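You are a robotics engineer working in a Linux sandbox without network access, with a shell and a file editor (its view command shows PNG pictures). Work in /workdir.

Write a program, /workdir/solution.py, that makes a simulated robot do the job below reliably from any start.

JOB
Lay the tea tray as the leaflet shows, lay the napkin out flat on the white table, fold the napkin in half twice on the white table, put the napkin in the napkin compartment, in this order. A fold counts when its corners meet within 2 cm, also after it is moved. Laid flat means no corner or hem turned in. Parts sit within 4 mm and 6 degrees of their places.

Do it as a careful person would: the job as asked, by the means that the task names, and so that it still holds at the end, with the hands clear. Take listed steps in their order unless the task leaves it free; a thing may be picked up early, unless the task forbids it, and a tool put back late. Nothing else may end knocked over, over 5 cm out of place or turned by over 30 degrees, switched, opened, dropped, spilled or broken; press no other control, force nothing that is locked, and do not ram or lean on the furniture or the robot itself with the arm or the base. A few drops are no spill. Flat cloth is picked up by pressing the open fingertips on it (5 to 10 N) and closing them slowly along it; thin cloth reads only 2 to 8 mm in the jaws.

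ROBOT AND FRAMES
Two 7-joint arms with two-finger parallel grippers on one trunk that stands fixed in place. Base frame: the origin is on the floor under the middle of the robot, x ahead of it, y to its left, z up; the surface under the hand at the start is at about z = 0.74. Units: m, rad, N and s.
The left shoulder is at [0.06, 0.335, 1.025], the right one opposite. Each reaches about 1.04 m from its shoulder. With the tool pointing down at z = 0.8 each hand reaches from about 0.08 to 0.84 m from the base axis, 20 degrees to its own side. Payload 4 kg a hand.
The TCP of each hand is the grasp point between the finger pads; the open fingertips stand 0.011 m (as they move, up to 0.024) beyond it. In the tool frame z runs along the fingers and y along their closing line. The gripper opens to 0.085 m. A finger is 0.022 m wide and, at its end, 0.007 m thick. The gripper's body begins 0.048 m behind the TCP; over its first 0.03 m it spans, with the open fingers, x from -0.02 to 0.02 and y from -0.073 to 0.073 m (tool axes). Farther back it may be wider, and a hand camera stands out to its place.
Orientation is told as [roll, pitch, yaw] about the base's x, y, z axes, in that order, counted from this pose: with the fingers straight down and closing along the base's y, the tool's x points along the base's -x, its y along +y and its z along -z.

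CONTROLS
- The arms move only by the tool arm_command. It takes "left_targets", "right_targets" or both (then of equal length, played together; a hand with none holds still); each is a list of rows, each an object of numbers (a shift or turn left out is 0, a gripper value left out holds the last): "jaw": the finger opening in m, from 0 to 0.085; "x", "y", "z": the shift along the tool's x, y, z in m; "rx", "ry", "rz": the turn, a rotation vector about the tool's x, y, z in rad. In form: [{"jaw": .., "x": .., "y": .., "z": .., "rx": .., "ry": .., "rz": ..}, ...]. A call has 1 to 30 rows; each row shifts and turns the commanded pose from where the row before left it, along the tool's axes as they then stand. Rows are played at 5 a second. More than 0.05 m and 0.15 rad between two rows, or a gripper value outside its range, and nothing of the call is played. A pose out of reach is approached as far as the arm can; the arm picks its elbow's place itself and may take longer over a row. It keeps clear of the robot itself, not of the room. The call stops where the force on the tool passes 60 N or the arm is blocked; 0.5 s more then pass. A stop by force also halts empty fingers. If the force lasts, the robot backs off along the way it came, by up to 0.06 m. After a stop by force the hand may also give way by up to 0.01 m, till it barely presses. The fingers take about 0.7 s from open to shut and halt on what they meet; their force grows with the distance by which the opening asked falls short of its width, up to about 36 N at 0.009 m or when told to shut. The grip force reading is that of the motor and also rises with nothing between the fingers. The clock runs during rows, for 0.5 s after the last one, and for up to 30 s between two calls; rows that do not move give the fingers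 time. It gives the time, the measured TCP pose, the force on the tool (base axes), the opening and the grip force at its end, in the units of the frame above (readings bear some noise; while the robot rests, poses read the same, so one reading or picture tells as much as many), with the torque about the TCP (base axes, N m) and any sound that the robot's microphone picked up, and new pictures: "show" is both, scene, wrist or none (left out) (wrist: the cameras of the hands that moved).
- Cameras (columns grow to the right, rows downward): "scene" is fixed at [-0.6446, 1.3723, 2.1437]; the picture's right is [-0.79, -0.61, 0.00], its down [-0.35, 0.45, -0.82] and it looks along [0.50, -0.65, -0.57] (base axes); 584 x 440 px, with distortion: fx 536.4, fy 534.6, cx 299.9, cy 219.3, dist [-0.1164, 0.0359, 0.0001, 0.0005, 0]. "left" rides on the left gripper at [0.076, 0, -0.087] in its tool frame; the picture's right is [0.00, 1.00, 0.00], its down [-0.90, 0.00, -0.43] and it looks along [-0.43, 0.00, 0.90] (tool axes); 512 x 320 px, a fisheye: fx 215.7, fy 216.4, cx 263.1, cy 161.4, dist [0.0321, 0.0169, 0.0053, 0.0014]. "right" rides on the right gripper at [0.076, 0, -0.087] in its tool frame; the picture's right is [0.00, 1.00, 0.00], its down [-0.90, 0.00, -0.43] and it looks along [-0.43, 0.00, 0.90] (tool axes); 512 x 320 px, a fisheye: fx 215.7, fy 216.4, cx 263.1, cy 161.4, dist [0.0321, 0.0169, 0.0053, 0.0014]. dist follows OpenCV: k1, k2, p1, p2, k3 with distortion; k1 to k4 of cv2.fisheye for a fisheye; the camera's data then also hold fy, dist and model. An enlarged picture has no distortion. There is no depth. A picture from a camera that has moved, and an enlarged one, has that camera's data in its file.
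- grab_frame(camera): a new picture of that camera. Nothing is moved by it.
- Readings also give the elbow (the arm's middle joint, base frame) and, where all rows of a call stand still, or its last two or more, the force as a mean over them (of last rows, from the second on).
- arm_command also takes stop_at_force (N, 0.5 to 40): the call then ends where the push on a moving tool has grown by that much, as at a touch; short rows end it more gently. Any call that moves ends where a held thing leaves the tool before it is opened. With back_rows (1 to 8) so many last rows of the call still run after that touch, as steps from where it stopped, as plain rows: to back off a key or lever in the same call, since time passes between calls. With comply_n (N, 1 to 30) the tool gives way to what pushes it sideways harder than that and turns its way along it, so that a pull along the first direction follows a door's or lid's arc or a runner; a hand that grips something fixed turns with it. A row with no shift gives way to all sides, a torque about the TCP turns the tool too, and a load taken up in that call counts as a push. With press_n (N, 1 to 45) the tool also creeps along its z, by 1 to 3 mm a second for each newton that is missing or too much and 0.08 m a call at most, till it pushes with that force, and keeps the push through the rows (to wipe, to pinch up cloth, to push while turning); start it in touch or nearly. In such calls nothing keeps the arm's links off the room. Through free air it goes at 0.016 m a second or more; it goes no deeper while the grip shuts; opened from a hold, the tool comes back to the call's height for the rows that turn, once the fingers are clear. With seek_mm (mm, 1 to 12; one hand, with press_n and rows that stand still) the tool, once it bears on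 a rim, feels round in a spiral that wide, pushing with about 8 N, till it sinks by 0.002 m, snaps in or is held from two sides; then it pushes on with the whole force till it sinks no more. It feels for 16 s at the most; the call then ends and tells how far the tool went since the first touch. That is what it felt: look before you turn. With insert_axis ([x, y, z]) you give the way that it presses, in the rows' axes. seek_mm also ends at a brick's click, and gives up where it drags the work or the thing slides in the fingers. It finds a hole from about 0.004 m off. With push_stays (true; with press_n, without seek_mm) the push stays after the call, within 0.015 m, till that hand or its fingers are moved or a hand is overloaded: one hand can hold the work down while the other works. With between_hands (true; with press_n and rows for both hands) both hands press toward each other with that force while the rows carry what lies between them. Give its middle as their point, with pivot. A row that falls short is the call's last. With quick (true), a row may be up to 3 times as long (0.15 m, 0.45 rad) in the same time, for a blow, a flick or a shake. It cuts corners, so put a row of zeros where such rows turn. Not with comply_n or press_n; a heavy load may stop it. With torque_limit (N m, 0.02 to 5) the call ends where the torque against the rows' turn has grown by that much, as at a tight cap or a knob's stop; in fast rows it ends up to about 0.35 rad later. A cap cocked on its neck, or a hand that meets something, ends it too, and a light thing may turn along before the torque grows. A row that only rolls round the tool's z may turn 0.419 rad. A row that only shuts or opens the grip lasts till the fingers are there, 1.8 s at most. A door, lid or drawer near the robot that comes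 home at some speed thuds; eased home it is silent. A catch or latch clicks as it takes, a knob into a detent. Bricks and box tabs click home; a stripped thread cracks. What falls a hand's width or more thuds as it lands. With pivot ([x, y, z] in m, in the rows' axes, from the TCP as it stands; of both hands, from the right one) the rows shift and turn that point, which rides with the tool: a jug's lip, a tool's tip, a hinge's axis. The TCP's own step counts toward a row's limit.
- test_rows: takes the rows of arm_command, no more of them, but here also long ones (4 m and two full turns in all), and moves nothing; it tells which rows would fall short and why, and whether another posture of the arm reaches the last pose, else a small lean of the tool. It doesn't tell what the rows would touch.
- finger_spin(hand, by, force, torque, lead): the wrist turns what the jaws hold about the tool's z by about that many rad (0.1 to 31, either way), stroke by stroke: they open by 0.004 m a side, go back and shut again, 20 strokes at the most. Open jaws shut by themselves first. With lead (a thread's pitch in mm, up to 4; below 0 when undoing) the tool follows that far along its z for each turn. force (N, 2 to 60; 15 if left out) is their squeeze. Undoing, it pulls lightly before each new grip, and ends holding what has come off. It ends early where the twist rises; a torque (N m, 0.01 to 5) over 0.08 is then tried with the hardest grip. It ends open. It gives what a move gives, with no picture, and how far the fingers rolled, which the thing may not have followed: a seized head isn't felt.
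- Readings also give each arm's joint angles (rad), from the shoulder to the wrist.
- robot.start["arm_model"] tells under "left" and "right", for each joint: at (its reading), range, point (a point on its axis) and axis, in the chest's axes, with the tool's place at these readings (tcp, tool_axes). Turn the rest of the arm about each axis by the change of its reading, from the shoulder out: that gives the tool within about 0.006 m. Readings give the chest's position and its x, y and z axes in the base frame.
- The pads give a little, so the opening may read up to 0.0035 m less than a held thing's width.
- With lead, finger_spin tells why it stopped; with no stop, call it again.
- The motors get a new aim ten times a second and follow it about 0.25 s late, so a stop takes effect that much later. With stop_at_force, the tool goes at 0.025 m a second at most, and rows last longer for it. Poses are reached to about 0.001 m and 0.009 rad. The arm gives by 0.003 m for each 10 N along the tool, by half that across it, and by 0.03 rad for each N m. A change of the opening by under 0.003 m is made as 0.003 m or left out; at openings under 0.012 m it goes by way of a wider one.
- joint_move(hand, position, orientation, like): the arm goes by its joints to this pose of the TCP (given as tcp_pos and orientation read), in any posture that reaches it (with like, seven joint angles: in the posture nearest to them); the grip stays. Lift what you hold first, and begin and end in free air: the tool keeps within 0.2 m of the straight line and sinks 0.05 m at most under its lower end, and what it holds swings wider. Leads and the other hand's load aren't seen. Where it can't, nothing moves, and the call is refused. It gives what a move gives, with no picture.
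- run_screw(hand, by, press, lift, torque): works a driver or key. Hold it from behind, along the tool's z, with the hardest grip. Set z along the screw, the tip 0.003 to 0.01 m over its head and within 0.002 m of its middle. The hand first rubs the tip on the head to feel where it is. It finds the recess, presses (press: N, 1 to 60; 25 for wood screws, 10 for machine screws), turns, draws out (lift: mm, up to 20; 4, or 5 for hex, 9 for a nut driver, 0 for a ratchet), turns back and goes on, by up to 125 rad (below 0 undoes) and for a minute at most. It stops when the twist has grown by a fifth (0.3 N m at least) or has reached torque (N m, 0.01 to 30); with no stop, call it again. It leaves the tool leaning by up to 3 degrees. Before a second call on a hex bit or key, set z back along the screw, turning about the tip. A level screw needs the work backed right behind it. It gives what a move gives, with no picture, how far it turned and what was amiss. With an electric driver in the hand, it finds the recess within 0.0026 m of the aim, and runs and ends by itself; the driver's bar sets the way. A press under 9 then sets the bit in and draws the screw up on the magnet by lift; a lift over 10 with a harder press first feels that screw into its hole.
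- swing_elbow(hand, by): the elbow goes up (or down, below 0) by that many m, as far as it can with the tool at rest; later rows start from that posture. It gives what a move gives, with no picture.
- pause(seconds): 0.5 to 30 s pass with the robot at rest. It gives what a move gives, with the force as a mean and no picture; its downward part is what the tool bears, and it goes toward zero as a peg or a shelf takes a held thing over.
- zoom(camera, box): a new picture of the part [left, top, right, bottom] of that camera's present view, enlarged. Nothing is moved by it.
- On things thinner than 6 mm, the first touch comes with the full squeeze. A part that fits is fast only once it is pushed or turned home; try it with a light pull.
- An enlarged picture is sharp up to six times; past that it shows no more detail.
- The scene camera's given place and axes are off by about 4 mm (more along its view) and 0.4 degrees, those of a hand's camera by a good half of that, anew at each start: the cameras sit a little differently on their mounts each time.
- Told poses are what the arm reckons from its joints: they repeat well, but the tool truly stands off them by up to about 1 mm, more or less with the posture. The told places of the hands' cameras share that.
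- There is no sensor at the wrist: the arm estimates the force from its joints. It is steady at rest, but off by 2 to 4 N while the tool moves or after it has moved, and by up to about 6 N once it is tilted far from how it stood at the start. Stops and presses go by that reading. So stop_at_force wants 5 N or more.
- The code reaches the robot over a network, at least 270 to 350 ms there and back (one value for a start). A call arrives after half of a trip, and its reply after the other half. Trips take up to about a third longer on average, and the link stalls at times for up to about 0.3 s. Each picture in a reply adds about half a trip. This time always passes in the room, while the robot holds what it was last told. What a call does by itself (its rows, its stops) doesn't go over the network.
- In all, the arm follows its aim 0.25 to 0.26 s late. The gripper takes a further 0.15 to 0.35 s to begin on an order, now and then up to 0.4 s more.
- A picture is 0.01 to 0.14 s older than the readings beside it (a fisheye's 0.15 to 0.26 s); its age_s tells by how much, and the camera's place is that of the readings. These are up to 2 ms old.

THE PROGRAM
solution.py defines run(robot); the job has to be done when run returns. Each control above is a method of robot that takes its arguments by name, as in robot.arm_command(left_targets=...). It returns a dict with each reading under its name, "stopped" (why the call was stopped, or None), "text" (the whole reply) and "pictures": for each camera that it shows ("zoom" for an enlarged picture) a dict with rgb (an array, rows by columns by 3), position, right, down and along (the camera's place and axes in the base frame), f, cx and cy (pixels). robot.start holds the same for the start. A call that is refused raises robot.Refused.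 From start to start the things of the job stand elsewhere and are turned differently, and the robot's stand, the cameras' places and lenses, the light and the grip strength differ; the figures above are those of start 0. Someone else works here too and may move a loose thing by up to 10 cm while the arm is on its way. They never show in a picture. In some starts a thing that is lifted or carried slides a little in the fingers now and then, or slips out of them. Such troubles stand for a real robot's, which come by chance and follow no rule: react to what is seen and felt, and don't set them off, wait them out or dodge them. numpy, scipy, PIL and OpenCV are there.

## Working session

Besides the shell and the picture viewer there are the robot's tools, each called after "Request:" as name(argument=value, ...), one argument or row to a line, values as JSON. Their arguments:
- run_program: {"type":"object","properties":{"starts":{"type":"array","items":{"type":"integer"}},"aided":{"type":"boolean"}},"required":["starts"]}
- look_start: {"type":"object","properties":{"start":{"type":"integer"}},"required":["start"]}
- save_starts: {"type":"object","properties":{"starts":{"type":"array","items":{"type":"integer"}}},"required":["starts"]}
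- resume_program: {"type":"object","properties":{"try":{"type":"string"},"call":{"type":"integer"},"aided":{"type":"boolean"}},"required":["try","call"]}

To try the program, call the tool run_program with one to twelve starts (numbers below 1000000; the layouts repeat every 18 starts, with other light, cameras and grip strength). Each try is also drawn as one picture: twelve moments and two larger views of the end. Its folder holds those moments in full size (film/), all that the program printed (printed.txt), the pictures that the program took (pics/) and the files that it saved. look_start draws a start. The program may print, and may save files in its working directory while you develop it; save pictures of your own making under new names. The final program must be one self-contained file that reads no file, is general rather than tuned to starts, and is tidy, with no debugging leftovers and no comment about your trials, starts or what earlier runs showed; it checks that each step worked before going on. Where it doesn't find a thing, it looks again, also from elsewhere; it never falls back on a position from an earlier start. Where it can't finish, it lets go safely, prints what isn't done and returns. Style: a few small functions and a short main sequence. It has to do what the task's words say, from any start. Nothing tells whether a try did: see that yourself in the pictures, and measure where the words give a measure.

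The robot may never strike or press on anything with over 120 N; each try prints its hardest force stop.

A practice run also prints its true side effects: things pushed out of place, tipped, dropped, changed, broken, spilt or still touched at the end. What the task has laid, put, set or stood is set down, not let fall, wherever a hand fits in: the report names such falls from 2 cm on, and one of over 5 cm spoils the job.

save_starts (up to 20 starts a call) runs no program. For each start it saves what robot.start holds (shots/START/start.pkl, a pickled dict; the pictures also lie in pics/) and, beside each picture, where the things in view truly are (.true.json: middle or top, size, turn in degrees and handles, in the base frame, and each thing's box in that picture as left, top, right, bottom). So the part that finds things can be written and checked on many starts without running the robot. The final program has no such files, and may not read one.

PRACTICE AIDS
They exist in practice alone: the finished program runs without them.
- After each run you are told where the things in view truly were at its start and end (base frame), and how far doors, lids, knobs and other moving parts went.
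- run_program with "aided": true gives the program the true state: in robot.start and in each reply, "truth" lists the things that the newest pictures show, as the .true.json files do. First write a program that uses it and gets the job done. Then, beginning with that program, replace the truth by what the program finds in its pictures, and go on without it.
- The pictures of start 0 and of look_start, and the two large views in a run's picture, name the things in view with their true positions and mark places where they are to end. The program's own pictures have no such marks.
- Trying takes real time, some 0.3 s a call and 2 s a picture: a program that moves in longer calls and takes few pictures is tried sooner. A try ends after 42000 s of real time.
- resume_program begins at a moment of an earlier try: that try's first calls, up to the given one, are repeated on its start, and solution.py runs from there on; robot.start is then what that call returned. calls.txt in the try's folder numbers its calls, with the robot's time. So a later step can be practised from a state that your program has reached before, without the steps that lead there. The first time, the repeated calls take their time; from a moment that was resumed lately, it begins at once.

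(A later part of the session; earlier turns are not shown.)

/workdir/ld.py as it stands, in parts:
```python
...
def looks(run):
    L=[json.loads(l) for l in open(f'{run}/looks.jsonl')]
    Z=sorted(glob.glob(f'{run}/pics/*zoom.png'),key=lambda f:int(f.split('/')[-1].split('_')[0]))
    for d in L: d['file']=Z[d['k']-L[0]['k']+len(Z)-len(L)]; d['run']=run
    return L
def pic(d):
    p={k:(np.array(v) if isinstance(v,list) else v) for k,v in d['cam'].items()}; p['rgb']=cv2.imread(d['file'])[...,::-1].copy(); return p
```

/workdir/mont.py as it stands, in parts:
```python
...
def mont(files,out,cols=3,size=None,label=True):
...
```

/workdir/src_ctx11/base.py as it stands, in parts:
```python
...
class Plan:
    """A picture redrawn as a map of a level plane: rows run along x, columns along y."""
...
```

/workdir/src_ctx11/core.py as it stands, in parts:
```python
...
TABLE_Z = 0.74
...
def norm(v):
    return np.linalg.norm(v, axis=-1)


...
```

```bash
cd /workdir && for s in 109 114 117 120 123 108 113 122 118 124; do echo "== $s"; awk '/DO stow/{p=1} p{print} /CHECK/{if(p) p=0}' runs/069_start$s/log.txt | grep -E "tr |CHECK|DO stow" | sed -E 's/, /,/g; s/ +/ /g; s/ real.*//' | awk 'NR>0' | cut -c1-130 | awk '/DO stow/{n=0} {n++; if(n==2||n==3||n==4||n==6||n>=8) print}' ; done
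```

```text
== 109
 tr stow jaws 2.9 85.2 B-A [6,3,0] C-D [-1,0,1] D [0,0,16] A-D [-2,2,6] S 9
 tr stow jaws 2.9 4.3 B-A [6,2,0] C-D [-1,1,1] D [0,-3,16] A-D [-2,3,6] S 9
 tr stow jaws 2.9 4.1 B-A [6,2,0] C-D [-1,0,1] D [60,-4,182] A-D [-2,3,6] S 9
 tr stow jaws 3.1 4.1 B-A [6,2,0] C-D [-1,0,1] D [102,-413,28] A-D [-2,2,6] S 8
 tr let left jaws 30.5 0.0 B-A [3,5,-3] C-D [-2,0,1] D [97,-403,8] A-D [-2,0,5] S 7
CHECK [3.8,1.3,8.0,13.0] leeway 0.0 SPREAD 7 x [-1,2,-1,0] y [-2,5,-2,-2] z [10,9,8,7]
== 114
 tr stow jaws 3.1 85.3 B-A [5,0,-2] C-D [2,4,4] D [0,0,16] A-D [-7,0,4] S 10
 tr stow jaws 3.1 5.6 B-A [5,0,-3] C-D [2,4,5] D [0,-2,16] A-D [-7,0,5] S 10
 tr stow jaws 3.1 5.6 B-A [6,0,-2] C-D [2,3,5] D [61,-2,183] A-D [-7,0,4] S 10
 tr stow jaws 3.7 5.9 B-A [5,1,-3] C-D [2,3,5] D [104,-410,28] A-D [-7,-1,5] S 10
 tr let left jaws 30.4 0.0 B-A [9,4,0] C-D [4,8,1] D [99,-401,6] A-D [-11,-4,1] S 19
CHECK [9.2,-2.6,22.4,13.0] leeway 0.0 SPREAD 10 x [-4,-1,4,1] y [0,-2,5,-3] z [11,7,7,6]
 tr stow jaws 3.1 84.9 B-A [3,0,-2] C-D [-1,4,6] D [0,0,15] A-D [-7,1,6] S 9
 tr stow jaws 3.1 8.4 B-A [3,-1,-2] C-D [0,5,6] D [-1,-2,15] A-D [-6,2,6] S 9
 tr stow jaws 3.1 7.7 B-A [3,-1,-2] C-D [0,5,7] D [60,-3,182] A-D [-6,2,6] S 9
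 tr stow jaws 3.1 8.7 B-A [3,0,-2] C-D [-1,4,6] D [102,-411,27] A-D [-7,1,6] S 9
 tr let left jaws 30.4 0.0 B-A [2,0,-2] C-D [0,7,1] D [100,-400,6] A-D [-6,1,3] S 9
CHECK [9.0,-3.8,28.4,10.0] leeway 0.0015 SPREAD 8 x [-2,-2,2,2] y [2,-2,4,-3] z [10,7,7,6]
 tr stow jaws 2.5 85.3 B-A [-25,-2,-6] C-D [-5,8,10] D [0,0,-4] A-D [26,17,24] S 39
 tr stow jaws 2.5 9.9 B-A [-1,6,-17] C-D [-5,8,10] D [0,0,-4] A-D [2,9,35] S 36
 tr stow jaws 2.5 9.9 B-A [-1,6,-16] C-D [27,117,104] D [28,-111,70]
 tr stow jaws 2.5 9.9 B-A [-4,2,-20] C-D [-43,113,10] D [138,-514,6]
 tr let left jaws 30.4 0.0 B-A [-4,-5,1] C-D [-43,117,7] D [138,-513,6]
CHECK [0.4,-0.7,4.0,6.7] leeway 0.003 open 0.24 hems [6,138,126,13] z [11,6,13,12]
== 117
 tr stow jaws 3.2 85.3 B-A [5,0,-2] C-D [0,2,2] D [0,0,21] A-D [-3,2,5] S 6
 tr stow jaws 3.2 8.6 B-A [5,1,-2] C-D [0,1,3] D [0,0,20] A-D [-3,1,6] S 7
 tr stow jaws 3.2 3.2 B-A [6,1,-2] C-D [0,1,2] D [60,-1,186] A-D [-4,1,5] S 6
 tr stow jaws 3.2 3.6 B-A [5,1,-1] C-D [0,1,2] D [96,-362,30] A-D [-3,1,5] S 6
 tr let left jaws 29.9 0.0 B-A [4,-1,-4] C-D [3,3,0] D [93,-352,7] A-D [1,3,6] S 7
CHECK [-0.7,-1.3,1.9,4.2] leeway 0.0 SPREAD 7 x [-1,3,1,-2] y [1,0,1,-2] z [13,9,7,7]
 tr stow jaws 2.9 85.3 B-A [10,7,4] C-D [-4,-13,36] D [0,0,-16] A-D [-8,-17,35] S 40
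 tr stow jaws 2.9 4.3 B-A [9,6,4] C-D [-6,-10,41] D [1,-6,-21] A-D [-10,-13,40] S 45
 tr stow jaws 2.5 4.0 B-A [9,6,4] C-D [38,74,100] D [18,-92,88]
 tr stow jaws 2.9 4.0 B-A [9,6,4] C-D [-37,61,27] D [131,-441,6]
 tr let left jaws 29.5 0.0 B-A [7,11,-1] C-D [-37,74,3] D [130,-439,6]
CHECK [-0.1,-0.8,12.1,12.8] leeway 0.0 open 0.24 hems [79,83,5,13] z [6,8,9,9]
== 120
 tr stow jaws 2.7 85.1 B-A [13,10,8] C-D [-4,-2,1] D [0,0,18] A-D [-19,-8,-2] S 21
 tr stow jaws 2.7 2.3 B-A [13,9,8] C-D [-4,-1,0] D [0,-2,18] A-D [-19,-7,-2] S 20
 tr stow jaws 2.7 2.3 B-A [14,10,9] C-D [-4,-1,0] D [59,-2,185] A-D [-19,-8,-3] S 21
 tr stow jaws 2.7 2.3 B-A [13,10,8] C-D [-4,-2,0] D [97,-556,29] A-D [-18,-8,-3] S 20
 tr let left jaws 30.0 0.0 B-A [10,12,-6] C-D [1,1,1] D [93,-546,7] A-D [-12,-8,6] S 17
CHECK [10.6,-3.3,17.8,14.3] leeway 0.0 SPREAD 17 x [-9,1,5,4] y [-7,5,2,1] z [12,8,8,7]
 tr stow jaws 2.7 85.1 B-A [3,6,5] C-D [-27,-13,16] D [0,0,1] A-D [-20,-15,14] S 34
 tr stow jaws 2.7 8.7 B-A [3,6,5] C-D [-27,-15,16] D [0,0,1] A-D [-21,-17,14] S 35
 tr stow jaws 2.3 8.7 B-A [3,5,4] C-D [7,121,124] D [27,-137,58]
 tr stow jaws 2.3 8.7 B-A [4,5,4] C-D [-74,114,20] D [145,-684,6]
 tr let left jaws 30.4 0.0 B-A [2,9,2] C-D [-71,121,9] D [141,-682,6]
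CHECK [-0.9,-4.9,9.0,7.8] leeway 0.0015 open 0.24 hems [134,8,9,142] z [14,16,10,6]
== 123
 tr stow jaws 2.9 85.1 B-A [0,3,1] C-D [10,15,16] D [0,0,6] A-D [3,8,11] S 24
 tr stow jaws 2.9 3.3 B-A [0,3,1] C-D [11,15,15] D [-1,-2,6] A-D [4,8,11] S 24
 tr stow jaws 2.9 2.9 B-A [-1,2,1] C-D [11,16,16] D [59,-3,171] A-D [4,9,11] S 25
 tr stow jaws 2.9 3.3 B-A [0,2,2] C-D [11,16,16] D [99,-409,17] A-D [4,9,11] S 25
 tr let left jaws 29.9 0.0 B-A [-5,-1,0] C-D [8,24,1] D [99,-406,7] A-D [9,17,9] S 25
CHECK [0.5,-0.1,7.6,6.5] leeway 0.0 SPREAD 26 x [3,-1,4,-5] y [3,2,9,-15] z [14,14,8,7]
== 108
 tr stow jaws 3.2 85.3 B-A [5,-1,-3] C-D [3,2,3] D [0,0,20] A-D [-4,2,5] S 7
 tr stow jaws 3.2 4.1 B-A [5,-1,-3] C-D [3,3,3] D [0,-2,20] A-D [-4,2,5] S 7
 tr stow jaws 3.2 3.5 B-A [5,-1,-3] C-D [3,2,3] D [61,-3,185] A-D [-4,2,6] S 8
 tr stow jaws 3.2 4.1 B-A [5,-1,-3] C-D [3,2,3] D [99,-500,30] A-D [-4,2,5] S 7
 tr let left jaws 29.9 0.0 B-A [1,-1,-1] C-D [2,8,2] D [94,-496,6] A-D [-3,6,3] S 8
CHECK [5.8,1.3,9.9,9.5] leeway 0.0 SPREAD 8 x [-2,-1,3,1] y [1,1,3,-5] z [9,8,8,7]
 tr stow jaws 2.9 85.3 B-A [16,-4,-9] C-D [-3,2,4] D [0,0,16] A-D [-9,-1,2] S 19
 tr stow jaws 3.2 3.5 B-A [17,-5,-9] C-D [-4,2,5] D [0,-1,15] A-D [-10,-1,3] S 20
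 tr stow jaws 2.9 3.2 B-A [17,-5,-9] C-D [-4,2,5] D [60,-2,180] A-D [-10,-1,3] S 20
 tr stow jaws 3.2 3.2 B-A [17,-4,-9] C-D [-4,2,5] D [100,-498,25] A-D [-10,-2,3] S 20
 tr let left jaws 29.9 0.0 B-A [16,-7,-3] C-D [-4,3,5] D [94,-490,8] A-D [-8,-3,9] S 18
CHECK [5.3,1.6,3.2,6.4] leeway 0.0 SPREAD 18 x [-7,9,-3,2] y [0,-8,5,2] z [16,13,13,8]
== 113
 tr stow jaws 3.3 85.2 B-A [6,3,1] C-D [-2,4,5] D [0,0,9] A-D [-5,6,9] S 13
 tr stow jaws 3.3 3.3 B-A [5,2,2] C-D [-2,4,5] D [1,-3,9] A-D [-5,6,9] S 14
 tr stow jaws 3.3 3.3 B-A [5,3,2] C-D [-2,3,5] D [61,-4,176] A-D [-5,5,9] S 14
 tr stow jaws 3.6 3.6 B-A [5,2,1] C-D [-1,4,5] D [100,-501,21] A-D [-5,6,10] S 14
 tr let left jaws 29.7 0.0 B-A [4,6,-3] C-D [-2,3,0] D [101,-490,7] A-D [-3,5,3] S 11
CHECK [2.5,-1.5,26.5,12.7] leeway 0.0 SPREAD 11 x [-2,2,-1,1] y [1,6,-3,-5] z [9,7,7,6]
== 122
 tr stow jaws 2.4 84.8 B-A [1,55,29] C-D [-3,-3,-2] D [0,0,22]
 tr stow jaws 2.4 3.2 B-A [9,45,29] C-D [-3,-3,-2] D [0,0,22] A-D [-5,-40,-22] S 54
 tr stow jaws 2.4 3.2 B-A [5,43,26] C-D [-3,-3,-2] D [59,-2,189] A-D [-2,-38,-19] S 50
 tr stow jaws 2.8 3.2 B-A [4,38,30] C-D [-3,-3,-2] D [103,-550,33] A-D [-1,-33,-23] S 49
 tr let left jaws 29.6 0.0 B-A [13,52,12] C-D [-1,-5,4] D [100,-539,17] A-D [-5,-45,-5] S 55
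CHECK [3.7,0.5,10.2,6.9] leeway 0.0 SPREAD 56 x [-6,8,-2,-1] y [-34,18,5,10] z [12,21,17,13]
== 118
 tr stow jaws 2.9 85.3 B-A [2,-14,-17] C-D [-1,0,1] D [0,0,23] A-D [-6,-2,0] S 24
 tr stow jaws 2.9 9.6 B-A [1,-14,-17] C-D [-1,0,1] D [0,0,22] A-D [-6,-3,1] S 24
 tr stow jaws 2.9 8.8 B-A [1,-14,-18] C-D [0,0,1] D [60,0,189] A-D [-5,-2,1] S 24
 tr stow jaws 2.9 8.8 B-A [2,-14,-18] C-D [-1,0,1] D [100,-452,33] A-D [-6,-2,1] S 24
 tr let left jaws 29.9 0.0 B-A [-4,-23,-2] C-D [0,1,3] D [94,-442,10] A-D [5,-1,7] S 25
CHECK [1.0,-0.8,16.6,9.3] leeway 0.0 SPREAD 26 x [3,-1,-2,-2] y [5,-19,6,6] z [16,15,13,10]
== 124
 tr stow jaws 3.2 85.2 B-A [4,-16,-20] C-D [4,-1,-3] D [0,0,11] A-D [4,13,15] S 26
 tr stow jaws 3.2 3.2 B-A [4,-16,-20] C-D [3,-2,-2] D [0,-1,10] A-D [4,13,16] S 26
 tr stow jaws 3.2 3.2 B-A [4,-16,-20] C-D [3,-2,-2] D [60,-3,177] A-D [4,13,16] S 26
 tr stow jaws 3.6 4.1 B-A [4,-16,-20] C-D [3,-2,-2] D [101,-368,23] A-D [4,13,16] S 26
 tr let left jaws 30.4 0.0 B-A [4,-24,-2] C-D [4,5,2] D [100,-366,8] A-D [5,23,9] S 25
CHECK [4.3,0.1,24.4,9.7] leeway 0.0 SPREAD 25 x [-1,4,0,-4] y [17,-7,-2,-7] z [13,13,10,8]
 tr stow jaws 3.2 85.2 B-A [3,0,-1] C-D [-6,4,6] D [0,0,10] A-D [-9,1,5] S 10
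 tr stow jaws 3.2 9.2 B-A [4,0,-1] C-D [-6,4,6] D [-1,-1,10] A-D [-9,2,5] S 10
 tr stow jaws 2.7 9.5 B-A [4,0,-2] C-D [-6,4,7] D [60,-2,175] A-D [-9,1,6] S 11
 tr stow jaws 2.7 9.5 B-A [4,0,-2] C-D [-6,5,7] D [103,-368,19] A-D [-10,2,6] S 12
 tr let left jaws 29.9 0.0 B-A [4,-3,-2] C-D [-8,2,4] D [101,-371,24] A-D [-10,7,7] S 14
CHECK [9.1,-0.2,11.8,9.3] leeway 0.0015 SPREAD 14 x [-5,0,-2,8] y [2,2,1,-4] z [19,20,18,18]
```

```bash
cd /workdir && cat tmp/st.py; cat mont.py; cat seq.py; cat ld.py; grep -B1 "^CHECK" runs/069_start*/log.txt | grep VIEW | cut -c1-60
```

```text
from ld import *
import mont,sys
ims=[]
for run in sorted(glob.glob('runs/%s_*'%sys.argv[1]),key=lambda r:int(r.split('start')[1])):
  L=looks(run)
  for i,d in enumerate(L):
    if d['stage']=='close' and L[i-1]['stage']!='close' and d['napkin']:
        c=np.array(d['napkin']['own_corners'])[d['order']]
        pl=Plan(pic(L[i-1]),c.mean(0)[:2]+[0.06,-0.06],0.1,c[:,2].min()+0.002,0.0007); im=np.ascontiguousarray(pl.rgb.astype(np.uint8)[::-1,::-1,::-1])
        for k,q in enumerate(c):
            u=((pl.xy[-1,-1]-q[:2])/pl.res)[::-1].astype(int); cv2.circle(im,tuple(u.tolist()),2,[(0,0,255),(0,160,0),(255,0,0),(255,0,255)][k],-1)
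        cv2.putText(im,'%s S%.0f z%s'%(run[14:],1000*norm(c[:,None]-c[None]).max(),np.round(1000*(c[:,2]-TABLE_Z)).astype(int).tolist()),(2,12),0,0.45,(255,255,255),1); ims.append(im)
mont.mont(ims,'tmp/a.png',6)
import sys,cv2,numpy as np,glob
def mont(files,out,cols=3,size=None,label=True):
    ims=[]
    for f in files:
        im=cv2.imread(f) if isinstance(f,str) else f
        if size: 
            s=size/max(im.shape[:2]); im=cv2.resize(im,None,fx=s,fy=s,interpolation=cv2.INTER_AREA if s<1 else cv2.INTER_CUBIC)
        if label and isinstance(f,str): cv2.putText(im,f.split('/')[-1][:-4],(3,14),0,0.45,(0,0,255),1)
        ims.append(im)
    h=max(i.shape[0] for i in ims); w=max(i.shape[1] for i in ims)
    rows=(len(ims)+cols-1)//cols
    M=np.zeros((rows*h,min(cols,len(ims))*w,3),np.uint8)
    for k,im in enumerate(ims):
        M[k//cols*h:k//cols*h+im.shape[0],k%cols*w:k%cols*w+im.shape[1]]=im
    cv2.imwrite(out,M)
if __name__=='__main__':
    cols=int(sys.argv[1]); size=int(sys.argv[2])
    mont(sys.argv[3:],'tmp/a.png',cols,size or None)
import sys,re,cv2,mont
run=sys.argv[1]; lo,hi=int(sys.argv[2]),int(sys.argv[3]); size=int(sys.argv[4]) if len(sys.argv)>4 else 300
L=open(f'runs/{run}/log.txt').read().split('\n'); ims=[]; last=None; k=0; prev=None
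for l in L:
    m=re.match(r'VIEW (\d+) .*area ([0-9.]+).*misfit (\[.*?\]).* z (\[.*?\])',l)
    if m: last=m
    if l.startswith('DO') or l.startswith('TIME') or l.startswith('FLAT'):
        if last and last.group(1)!=prev:
            prev=last.group(1)
            if lo<=k<hi:
                im=cv2.imread(f'runs/{run}/v{int(prev):02d}.png'); s=size/max(im.shape[:2]); im=cv2.resize(im,None,fx=s,fy=s,interpolation=cv2.INTER_AREA)
                t=re.sub(r' real \d+','',l).replace('DO ','').replace(', ',',')
                cv2.putText(im,f'{k} v{prev} z'+last.group(4).replace(', ',','),(2,12),0,0.42,(0,0,200),1); cv2.putText(im,t,(2,im.shape[0]-4),0,0.42,(0,0,200),1); ims.append(im)
            k+=1
mont.mont(ims,'tmp/a.png',1500//size,None)
import json,glob,cv2,numpy as np
exec(open('/workdir/src/core.py').read()+open('/workdir/src/tray.py').read()+open('/workdir/src/cloth.py').read())
def looks(run):
    L=[json.loads(l) for l in open(f'{run}/looks.jsonl')]
    Z=sorted(glob.glob(f'{run}/pics/*zoom.png'),key=lambda f:int(f.split('/')[-1].split('_')[0]))
    for d in L: d['file']=Z[d['k']-L[0]['k']+len(Z)-len(L)]; d['run']=run
    return L
def pic(d):
    p={k:(np.array(v) if isinstance(v,list) else v) for k,v in d['cam'].items()}; p['rgb']=cv2.imread(d['file'])[...,::-1].copy(); return p
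runs/069_start108/log.txt-VIEW 19 t 693.1 area 0.26 sides [1
runs/069_start108/log.txt-VIEW 21 t 773.3 area 0.24 sides [1
runs/069_start108/log.txt-VIEW 38 t 1151.4 area 0.26 sides [
runs/069_start108/log.txt-VIEW 40 t 1229.7 area 0.25 sides [
runs/069_start109/log.txt-VIEW 16 t 671.9 area 0.25 sides [1
runs/069_start109/log.txt-VIEW 18 t 741.9 area 0.25 sides [1
runs/069_start113/log.txt-VIEW 40 t 1301.8 area 0.26 sides [
runs/069_start113/log.txt-VIEW 42 t 1381.0 area 0.22 sides [
runs/069_start114/log.txt-VIEW 17 t 713.1 area 0.26 sides [1
runs/069_start114/log.txt-VIEW 19 t 783.7 area 0.23 sides [1
runs/069_start114/log.txt-VIEW 35 t 1096.9 area 0.26 sides [
runs/069_start114/log.txt-VIEW 37 t 1168.0 area 0.22 sides [
runs/069_start114/log.txt-VIEW 55 t 1463.2 area 0.25 sides [
runs/069_start114/log.txt-VIEW 57 t 1535.1 area 0.25 sides [
runs/069_start117/log.txt-VIEW 14 t 639.9 area 0.25 sides [1
runs/069_start117/log.txt-VIEW 16 t 711.8 area 0.25 sides [1
runs/069_start117/log.txt-VIEW 31 t 981.0 area 0.25 sides [1
runs/069_start117/log.txt-VIEW 33 t 1053.8 area 0.24 sides [
runs/069_start118/log.txt-VIEW 15 t 607.6 area 0.26 sides [1
runs/069_start118/log.txt-VIEW 17 t 681.4 area 0.22 sides [1
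runs/069_start119/log.txt-VIEW 21 t 1021.0 area 0.26 sides [
runs/069_start120/log.txt-VIEW 23 t 828.0 area 0.26 sides [1
runs/069_start120/log.txt-VIEW 25 t 906.3 area 0.23 sides [1
runs/069_start120/log.txt-VIEW 46 t 1243.8 area 0.24 sides [
runs/069_start120/log.txt-VIEW 48 t 1321.8 area 0.23 sides [
runs/069_start122/log.txt-VIEW 22 t 776.9 area 0.25 sides [1
runs/069_start122/log.txt-VIEW 24 t 861.5 area 0.25 sides [1
runs/069_start123/log.txt-VIEW 40 t 1260.8 area 0.26 sides [
runs/069_start123/log.txt-VIEW 42 t 1336.8 area 0.24 sides [
runs/069_start124/log.txt-VIEW 18 t 735.9 area 0.26 sides [1
runs/069_start124/log.txt-VIEW 20 t 804.8 area 0.23 sides [1
runs/069_start124/log.txt-VIEW 46 t 1216.3 area 0.26 sides [
runs/069_start124/log.txt-VIEW 48 t 1287.7 area 0.25 sides [
```

```bash
cd /workdir && cat > tmp/sw.py <<'EOF'
from ld import *
import mont,sys
ims=[]
for run in sorted(glob.glob('runs/%s_*'%sys.argv[1]),key=lambda r:int(r.split('start')[1])):
  L=looks(run)
  for i,d in enumerate(L):
    if d['stage']=='stow' and d['hand']=='right' and d['half']==0.13 and d['napkin']:
        c=np.array(d['napkin']['own_corners'])[d['order']]
        pl=Plan(pic(d),d['centre'][:2],0.115,0.751,0.0008); im=np.ascontiguousarray(pl.rgb.astype(np.uint8)[::-1,::-1,::-1])
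        for k,q in enumerate(c):
            u=((pl.xy[-1,-1]-q[:2])/pl.res)[::-1].astype(int); cv2.circle(im,tuple(u.tolist()),2,[(0,0,255),(0,160,0),(255,0,0),(255,0,255)][k],-1)
        cv2.putText(im,'%s S%.0f z%s'%(run[14:],1000*norm(c[:,None]-c[None]).max(),np.round(1000*(c[:,2]-TABLE_Z)).astype(int).tolist()),(2,12),0,0.45,(255,255,255),1); ims.append(im)
mont.mont(ims,'tmp/b.png',6)
EOF
PYTHONPATH=.:$PYTHONPATH python3 tmp/sw.py 069; PYTHONPATH=.:$PYTHONPATH python3 tmp/st.py 069
```

```text
(no output)
```

View /workdir/tmp/b.png

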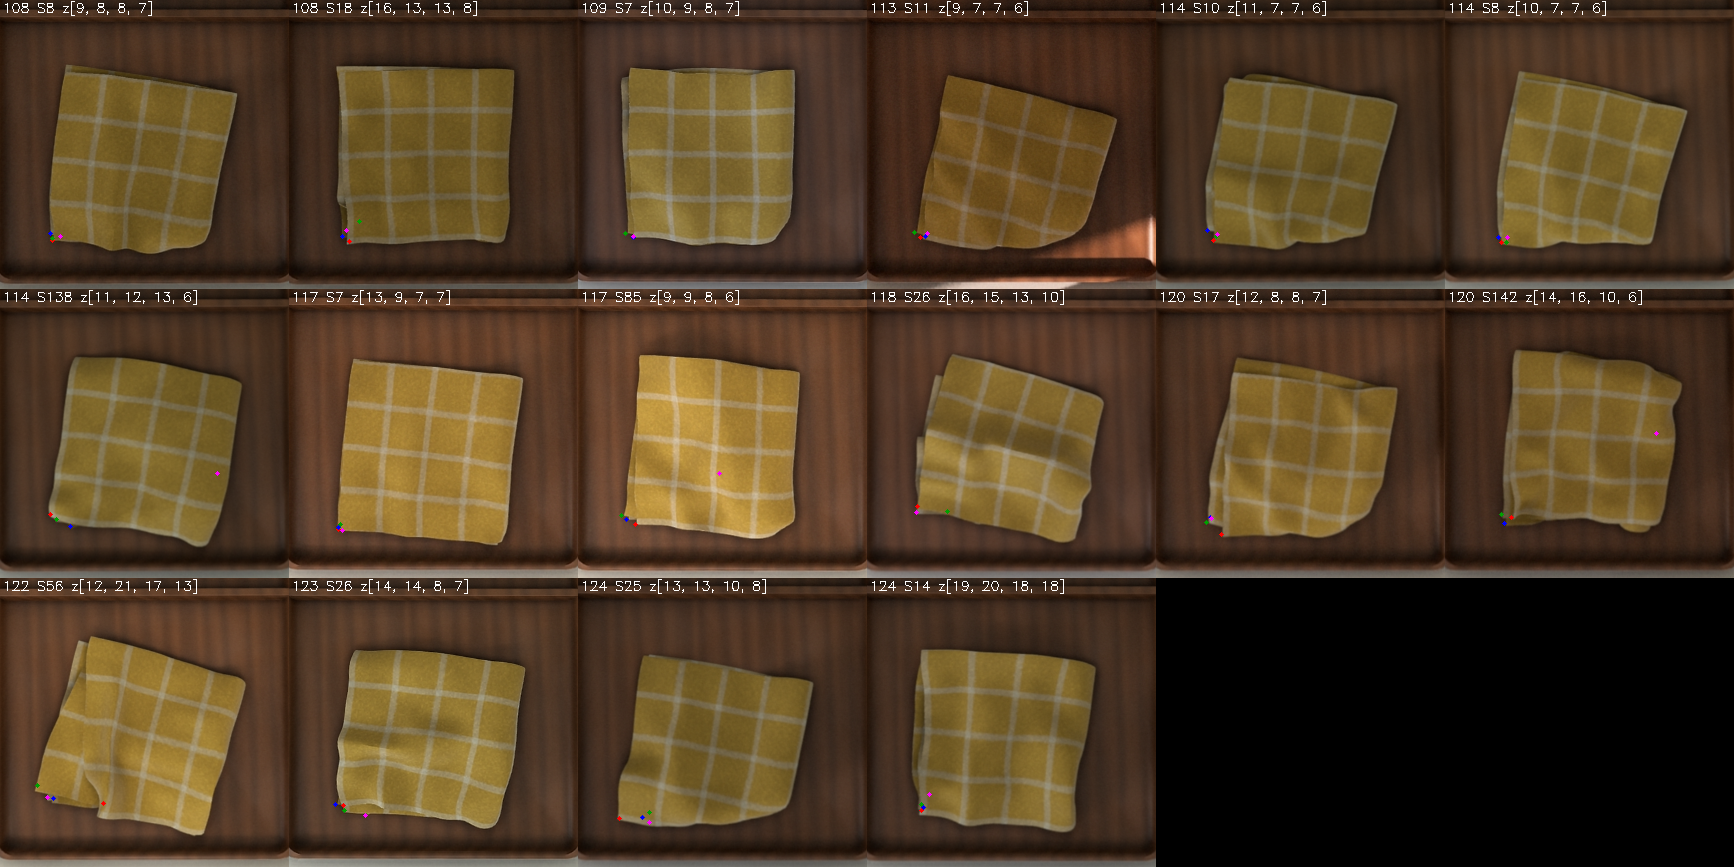

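View /workdir/tmp/a.png

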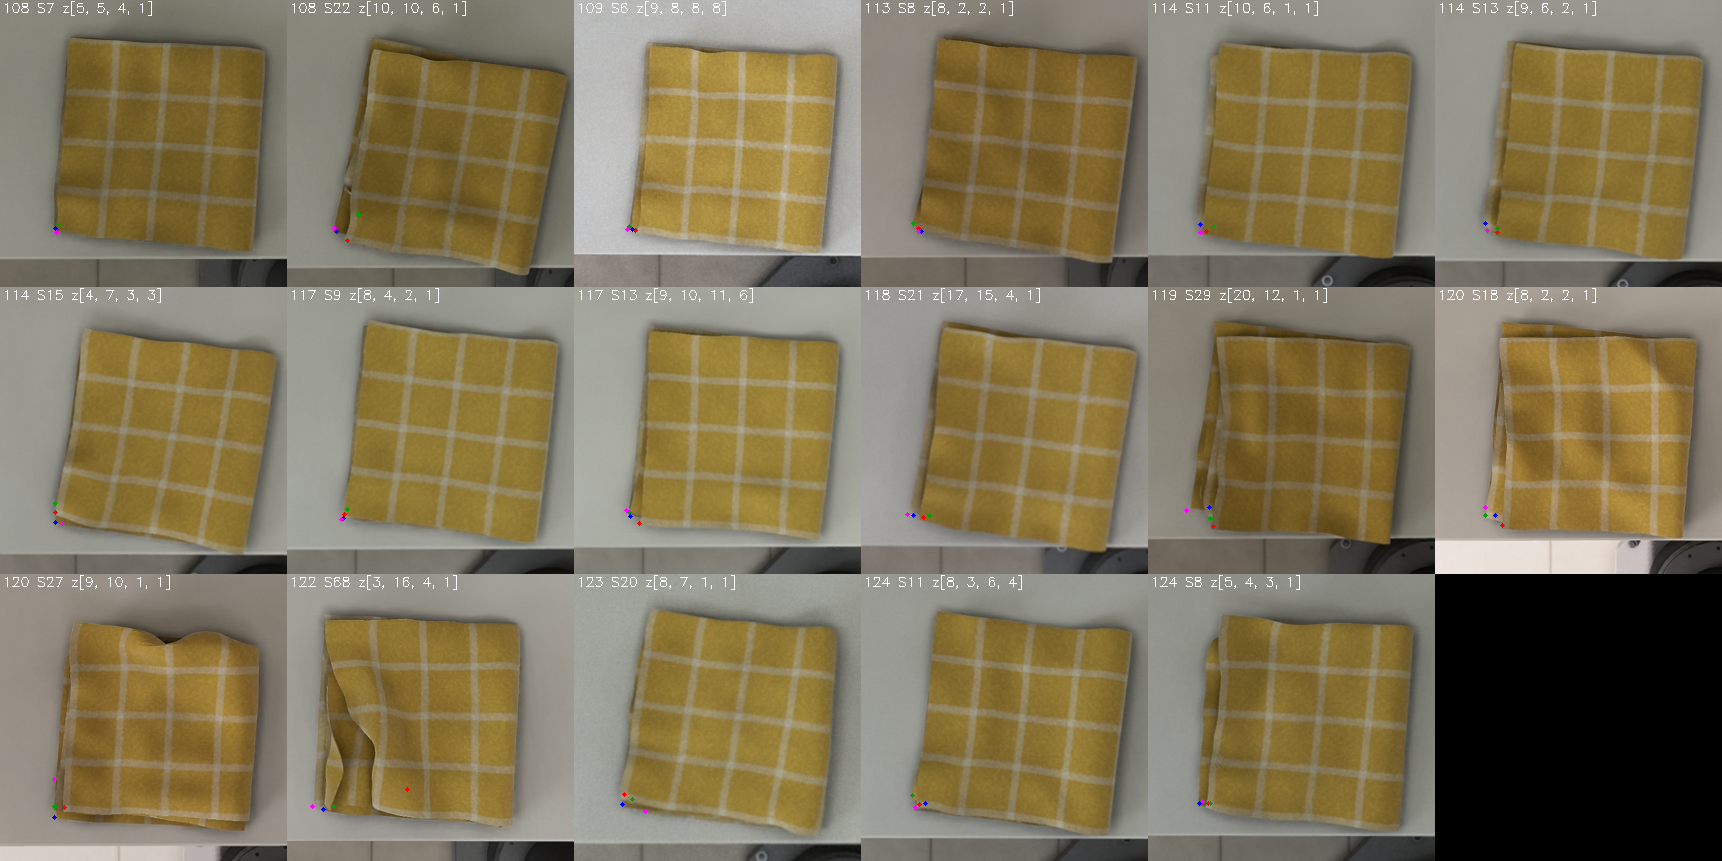

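```bash
cd /workdir && for s in 108 109 113 114 117 118 119 120 122 123 124; do echo "== $s"; awk '/DO fold_once/{p=1} p{print} /CHECK/{if(p) p=0}' runs/069_start$s/log.txt | grep -E "tr |CHECK|ORDER|PAIRS|pinched" | sed -E 's/, /,/g; s/ +/ /g; s/ real.*l jaw/ l/; s/ p \[[^]]*\]//g; s/ F \[[^]]*\]//g; s/VIEW [0-9]+ t [0-9.]+ //; s/sides \[[^]]*\] //; s/ D \[[^]]*\]//; s/tr fold2 jaws//; s/ leeway [0-9.]+//' | awk '/ORDER/{n=0} /PAIRS/{if(n>2) next} {n++; print}' | cut -c1-120 | awk '/ORDER/{o=$0; next} /pinched/{print o, $0; next} {print}' | grep -v "^area 0.0\|let right" ; done
```

```text
== 108
  pinched t 646.8 l 2.0 yaw 90 tilt 0 | r jaw 2.0 yaw -90 tilt 0
area 0.50 misfit [7,12] over 0 145 PAIRS [[3,9,5],[2,0,4]] top 18
  2.0 2.0 B-A [3,5,-6] C-D [3,1,4]
  2.0 2.0 B-A [0,-3,-10] C-D [2,1,4]
  2.0 2.0 B-A [0,-5,-9] C-D [2,1,4]
  2.0 2.0 B-A [0,-5,-10] C-D [3,1,4] A-D [5,-21,46] S 51
  2.0 2.0 B-A [1,-5,-9] C-D [2,0,7] A-D [5,-7,30] S 31
 tr let left jaws 29.9 29.9 B-A [4,-2,0] C-D [3,1,3] A-D [2,0,4] S 7
CHECK [4.0,1.5,1.1,3.1] SPREAD 7 x [-1,3,0,-3] y [0,-2,1,0] z [5,5,4,1]
  pinched t 1105.3 l 2.0 yaw 90 tilt 0 | r jaw 1.7 yaw -90 tilt 0
  2.0 1.7 B-A [18,-1,-4] C-D [-3,-2,5]
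  2.0 2.0 B-A [18,-8,-9] C-D [-2,-3,6]
  2.0 2.0 B-A [18,-8,-7] C-D [-3,-3,6]
  2.0 2.0 B-A [18,-9,-7] C-D [-3,-2,6] A-D [-6,-26,46] S 54
  2.0 2.0 B-A [19,-9,-6] C-D [-3,-2,8] A-D [-9,-18,28] S 36
 tr let left jaws 29.9 29.9 B-A [18,-8,0] C-D [-2,-1,5] A-D [-8,-9,9] S 22
CHECK [6.0,2.7,0.6,5.9] SPREAD 22 x [-8,10,-2,0] y [-2,-10,6,7] z [10,10,6,1]
== 109
  pinched t 621.5 l 1.9 yaw 88 tilt 0 | r jaw 1.9 yaw -92 tilt 0
area 0.50 misfit [6,13] over 2 142 PAIRS [[0,-2,7],[0,-5,1]] top 18
  1.9 1.9 B-A [0,-2,3] C-D [0,-5,1]
  1.9 1.9 B-A [0,1,1] C-D [1,-6,1]
  1.9 1.9 B-A [0,1,0] C-D [1,-5,1]
  1.9 2.4 B-A [1,1,0] C-D [1,-5,1] A-D [1,-25,33] S 41
  1.9 2.4 B-A [1,1,0] C-D [0,-5,2] A-D [1,-15,18] S 23
 tr let left jaws 30.0 30.5 B-A [3,4,-1] C-D [0,-4,0] A-D [-1,-6,1] S 6
CHECK [2.5,0.2,2.1,2.3] SPREAD 6 x [-1,2,0,0] y [-3,1,-1,3] z [9,8,8,8]
== 113
  pinched t 1250.7 l 2.1 yaw 91 tilt 0 | r jaw 2.1 yaw -89 tilt 1
area 0.51 misfit [8,15] over 3 143 PAIRS [[-5,-1,16],[0,-4,1]] top 19
  2.1 2.1 B-A [1,-2,3] C-D [0,-4,1]
  2.1 2.1 B-A [1,1,1] C-D [1,-4,1]
  2.1 2.1 B-A [1,1,1] C-D [0,-4,1]
  2.1 2.1 B-A [1,0,1] C-D [0,-3,1] A-D [5,-24,46] S 53
  2.1 2.4 B-A [1,0,1] C-D [1,-3,1] A-D [7,-12,30] S 34
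 tr let left jaws 30.0 30.3 B-A [4,4,-6] C-D [0,-2,1] A-D [2,0,7] S 8
CHECK [4.7,2.2,1.2,2.5] SPREAD 8 x [0,4,-2,-2] y [-1,4,-3,-1] z [8,2,2,1]
== 114
  pinched t 666.5 l 1.9 yaw 89 tilt 0 | r jaw 1.9 yaw -91 tilt 0
area 0.50 misfit [12,18] over 2 147 PAIRS [[2,17,4],[13,1,0]] top 19
  1.9 1.9 B-A [4,10,-12] C-D [7,0,1]
  1.5 1.9 B-A [1,-7,-16] C-D [8,0,1]
  1.5 1.9 B-A [0,-10,-15] C-D [8,0,1]
  1.5 1.9 B-A [1,-9,-15] C-D [7,1,1] A-D [5,-21,47] S 52
  1.5 1.9 B-A [0,-9,-15] C-D [6,1,0] A-D [7,-8,30] S 32
 tr let left jaws 29.5 30.1 B-A [3,-5,-4] C-D [6,0,0] A-D [1,-4,9] S 11
CHECK [3.7,0.9,1.9,4.7] SPREAD 11 x [-2,1,3,-3] y [-1,-6,3,3] z [10,6,1,1]
  pinched t 1050.1 l 1.9 yaw 90 tilt 0 | r jaw 1.9 yaw -90 tilt 0
  1.9 1.9 B-A [0,3,-3] C-D [4,0,1]
  1.9 1.9 B-A [-1,-2,-5] C-D [4,1,1]
  1.9 1.9 B-A [-1,-3,-6] C-D [4,1,1]
  1.9 1.9 B-A [-2,-3,-5] C-D [4,2,1] A-D [5,-20,46] S 50
  1.9 2.5 B-A [-2,-3,-5] C-D [5,1,1] A-D [4,-13,29] S 32
 tr let left jaws 30.1 30.1 B-A [3,0,-3] C-D [5,2,1] A-D [-1,-7,8] S 13
CHECK [3.0,1.1,2.2,4.6] SPREAD 13 x [-3,0,3,-2] y [-4,-4,5,3] z [9,6,2,1]
  pinched t 1418.6 l 1.9 yaw 91 tilt 0 | r jaw 1.9 yaw -89 tilt 0
  1.9 1.9 B-A [2,1,-2] C-D [1,5,0]
  1.9 1.9 B-A [2,-1,-4] C-D [1,5,0]
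  1.9 1.9 B-A [2,-2,-4] C-D [1,5,0]
  1.9 1.9 B-A [2,-2,-4] C-D [1,5,0] A-D [16,-16,50] S 56
  1.9 1.9 B-A [2,-2,-4] C-D [3,5,0] A-D [14,-11,37] S 42
 tr let left jaws 30.1 30.1 B-A [6,0,3] C-D [1,5,0] A-D [8,5,1] S 15
CHECK [3.1,1.3,2.9,3.3] SPREAD 15 x [2,8,-5,-6] y [1,1,1,-4] z [4,7,3,3]
== 117
  pinched t 588.2 l 2.2 yaw 92 tilt 1 | r jaw 2.2 yaw -88 tilt 0
area 0.50 misfit [6,15] over 1 140 PAIRS [[5,8,15],[3,1,1]] top 17
  2.5 2.2 B-A [4,2,-1] C-D [1,-1,1]
  2.2 2.2 B-A [4,-2,-5] C-D [1,0,1]
  2.2 2.2 B-A [4,-3,-5] C-D [1,-1,1]
  2.2 2.2 B-A [4,-3,-5] C-D [1,-1,1] A-D [5,-24,49] S 55
  2.2 2.2 B-A [3,-3,-5] C-D [2,-1,1] A-D [9,-9,33] S 35
 tr let left jaws 29.9 29.9 B-A [3,-2,-4] C-D [1,-1,1] A-D [4,-2,7] S 9
CHECK [1.9,-0.2,2.9,2.1] SPREAD 9 x [1,4,-2,-3] y [0,-2,1,2] z [8,4,2,1]
  pinched t 935.3 l 2.2 yaw 87 tilt 0 | r jaw 2.2 yaw -93 tilt 0
  2.2 2.2 B-A [-1,-5,6] C-D [0,-7,11]
  2.2 2.2 B-A [0,3,5] C-D [2,-7,11]
  2.2 2.2 B-A [1,3,4] C-D [1,-6,11]
  2.2 2.2 B-A [3,2,4] C-D [1,-7,11] A-D [-4,-28,37] S 49
  2.2 2.5 B-A [4,1,3] C-D [-1,-7,10] A-D [-5,-18,20] S 29
 tr let left jaws 29.9 30.2 B-A [8,7,1] C-D [-4,-3,5] A-D [-9,-9,3] S 13
CHECK [1.9,0.4,1.6,5.5] SPREAD 13 x [-6,3,-1,4] y [-6,2,1,4] z [9,10,11,6]
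== 118
  pinched t 560.4 l 2.1 yaw 92 tilt 0 | r jaw 2.1 yaw -89 tilt 0
area 0.50 misfit [16,16] over 4 140 PAIRS [[-4,3,10],[0,-2,4]] top 20
  2.3 2.1 B-A [-1,11,-11] C-D [-1,-4,4]
  2.3 2.1 B-A [-4,-6,-16] C-D [-1,-4,4]
  2.3 2.1 B-A [-5,-8,-15] C-D [-1,-4,5]
  2.3 2.1 B-A [-5,-8,-15] C-D [-1,-5,5] A-D [2,-26,45] S 52
  2.3 2.1 B-A [-6,-7,-15] C-D [0,-5,7] A-D [3,-18,29] S 34
 tr let left jaws 30.4 29.9 B-A [1,-4,-2] C-D [-1,-4,3] A-D [-2,-11,16] S 21
CHECK [3.9,3.4,0.3,6.7] SPREAD 21 x [-1,0,0,1] y [-4,-8,4,8] z [17,15,4,1]
== 119
  pinched t 971.8 l 2.0 yaw 91 tilt 0 | r jaw 2.0 yaw -88 tilt 0
area 0.50 misfit [8,16] over 2 140 PAIRS [[0,2,6],[5,-13,0]] top 19
  2.4 2.0 B-A [5,9,-12] C-D [0,-17,0]
  2.4 2.0 B-A [2,-8,-16] C-D [3,-16,0]
  2.4 2.0 B-A [1,-9,-15] C-D [3,-16,0]
  2.4 2.0 B-A [1,-10,-15] C-D [3,-17,0] A-D [-4,-28,46] S 54
  2.4 2.0 B-A [2,-10,-15] C-D [2,-16,0] A-D [-6,-20,29] S 36
 tr let left jaws 30.3 29.9 B-A [5,2,-8] C-D [2,-16,0] A-D [-11,-19,19] S 29
CHECK [8.1,2.7,2.7,13.2] SPREAD 29 x [-7,-2,6,4] y [-6,-4,-3,13] z [20,12,1,1]
== 120
  pinched t 774.8 l 1.9 yaw 87 tilt 0 | r jaw 1.9 yaw -92 tilt 0
area 0.48 misfit [11,13] over -1 143 PAIRS [[-2,-10,6],[-7,-11,2]] top 19
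  1.9 1.9 B-A [1,-7,9] C-D [-5,-10,2]
  1.9 1.9 B-A [3,4,9] C-D [-3,-11,2]
  1.9 1.9 B-A [3,5,8] C-D [-4,-11,2]
  1.9 1.9 B-A [5,5,8] C-D [-4,-10,2] A-D [-9,-29,38] S 52
  1.9 2.3 B-A [5,4,7] C-D [-3,-8,2] A-D [-7,-14,22] S 31
 tr let left jaws 30.0 30.4 B-A [7,12,-6] C-D [-5,-7,1] A-D [-12,-12,7] S 18
CHECK [8.2,2.6,2.9,7.7] SPREAD 18 x [-7,1,1,6] y [-7,5,-2,5] z [8,2,2,1]
  pinched t 1196.0 l 1.9 yaw 91 tilt 0 | r jaw 1.9 yaw -89 tilt 0
  1.9 1.9 B-A [-4,-1,4] C-D [-18,3,0]
  1.9 1.9 B-A [-3,2,1] C-D [-18,0,0]
  1.9 1.9 B-A [-3,3,2] C-D [-19,0,0]
  1.9 1.9 B-A [-3,2,2] C-D [-19,0,0] A-D [-13,-25,44] S 54
  1.9 2.3 B-A [-3,2,1] C-D [-21,3,0] A-D [-13,-14,28] S 35
 tr let left jaws 30.0 30.4 B-A [1,7,1] C-D [-27,0,0] A-D [-20,-7,8] S 27
CHECK [-0.7,-1.2,4.0,6.9] SPREAD 27 x [-4,-3,-11,17] y [-5,2,2,2] z [9,10,1,1]
== 122
  pinched t 727.3 l 2.0 yaw 89 tilt 0 | r jaw 2.0 yaw -91 tilt 0
area 0.51 misfit [10,14] over 4 143 PAIRS [[0,-2,4],[-2,-8,5]] top 18
  8.8 2.0 B-A [-1,-6,6] C-D [-2,-9,6]
  8.0 2.0 B-A [-73,103,71] C-D [-1,-8,6]
  8.0 2.0 B-A [-29,84,56] C-D [-1,-8,6]
  7.6 2.4 B-A [-10,58,30] C-D [-1,-8,6]
  8.0 2.0 B-A [-14,51,17] C-D [-1,-8,4]
 tr let left jaws 29.6 30.0 B-A [-12,52,13] C-D [-2,-8,3]
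CHECK [0.8,0.7,0.5,6.6] SPREAD 68 x [9,-3,-5,-3] y [-45,7,14,22] z [3,16,4,1]
== 123
  pinched t 1211.0 l 1.5 yaw 91 tilt 0 | r jaw 2.0 yaw -89 tilt 0
area 0.50 misfit [11,15] over 0 151 PAIRS [[1,12,1],[11,13,2]] top 19
  2.0 2.0 B-A [-5,7,-7] C-D [8,11,2]
  2.0 2.0 B-A [-7,-3,-10] C-D [6,13,2]
  2.0 2.0 B-A [-7,-4,-10] C-D [8,12,1]
  2.0 2.0 B-A [-7,-5,-10] C-D [8,14,1] A-D [15,-7,51] S 55
  2.0 2.0 B-A [-7,-5,-10] C-D [5,16,3] A-D [17,4,34] S 38
 tr let left jaws 29.9 29.9 B-A [-3,-6,-1] C-D [5,16,0] A-D [12,15,7] S 20
CHECK [4.7,2.7,1.1,5.2] SPREAD 20 x [6,3,-2,-7] y [5,-1,6,-10] z [8,7,1,1]
== 124
  pinched t 686.0 l 2.0 yaw 89 tilt 0 | r jaw 2.0 yaw -91 tilt 0
area 0.51 misfit [9,14] over 3 144 PAIRS [[-2,-3,9],[2,-12,2]] top 18
  2.4 2.0 B-A [0,-2,3] C-D [3,-11,2]
  2.4 2.0 B-A [1,1,1] C-D [4,-11,2]
  2.4 2.0 B-A [1,1,0] C-D [4,-11,2]
  2.4 2.4 B-A [3,0,0] C-D [4,-11,2] A-D [6,-22,43] S 49
  2.7 2.4 B-A [3,0,0] C-D [4,-7,4] A-D [7,-12,26] S 30
 tr let left jaws 29.6 30.4 B-A [6,5,-5] C-D [3,-7,2] A-D [2,-3,4] S 11
CHECK [3.8,2.5,0.8,1.6] SPREAD 11 x [-1,5,0,-3] y [-1,4,-5,2] z [8,3,6,4]
  pinched t 1169.8 l 1.5 yaw 91 tilt 0 | r jaw 2.0 yaw -89 tilt 0
  2.4 2.0 B-A [0,2,-2] C-D [1,2,3]
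  2.4 2.0 B-A [-1,-1,-5] C-D [0,2,3]
  2.4 2.0 B-A [-1,-2,-5] C-D [0,2,3]
  2.4 2.0 B-A [-1,-2,-5] C-D [1,2,3] A-D [0,-21,44] S 49
  2.4 2.4 B-A [-1,-2,-5] C-D [-1,3,3] A-D [0,-14,28] S 31
 tr let left jaws 30.4 30.4 B-A [0,-2,-1] C-D [-1,2,2] A-D [-1,-4,4] S 8
CHECK [5.1,4.5,2.1,8.8] SPREAD 8 x [0,0,0,1] y [-2,-4,4,2] z [5,4,3,1]
```

```bash
cd /workdir && cat > tmp/s1.py <<'EOF'
from ld import *
import mont,sys
ims=[]
for run in sorted(glob.glob('runs/%s_*'%sys.argv[1]),key=lambda r:int(r.split('start')[1])):
  L=looks(run)
  for i,d in enumerate(L):
    if d['stage']=='' and d['half']==0.18 and d['napkin'] and d['order']:
        c=np.array(d['napkin']['own_corners'])[d['order']]
        pl=Plan(pic(d),d['centre'][:2],0.17,0.743,0.0008); im=np.ascontiguousarray(pl.rgb.astype(np.uint8)[::-1,::-1,::-1])
        for k,q in enumerate(c):
            u=((pl.xy[-1,-1]-q[:2])/pl.res)[::-1].astype(int); cv2.circle(im,tuple(u.tolist()),2,[(0,0,255),(0,160,0),(255,0,0),(255,0,255)][k],-1)
        im=np.ascontiguousarray(im[75:-60])
        cv2.putText(im,'%s CD%s BA%s'%(run[14:],np.round(1000*(c[2]-c[3])).astype(int).tolist(),np.round(1000*(c[1]-c[0])).astype(int).tolist()),(2,12),0,0.45,(0,0,200),1); ims.append(im)
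mont.mont(ims,'tmp/a.png',4)
EOF
PYTHONPATH=.:$PYTHONPATH python3 tmp/s1.py 069
```

```text
(no output)
```

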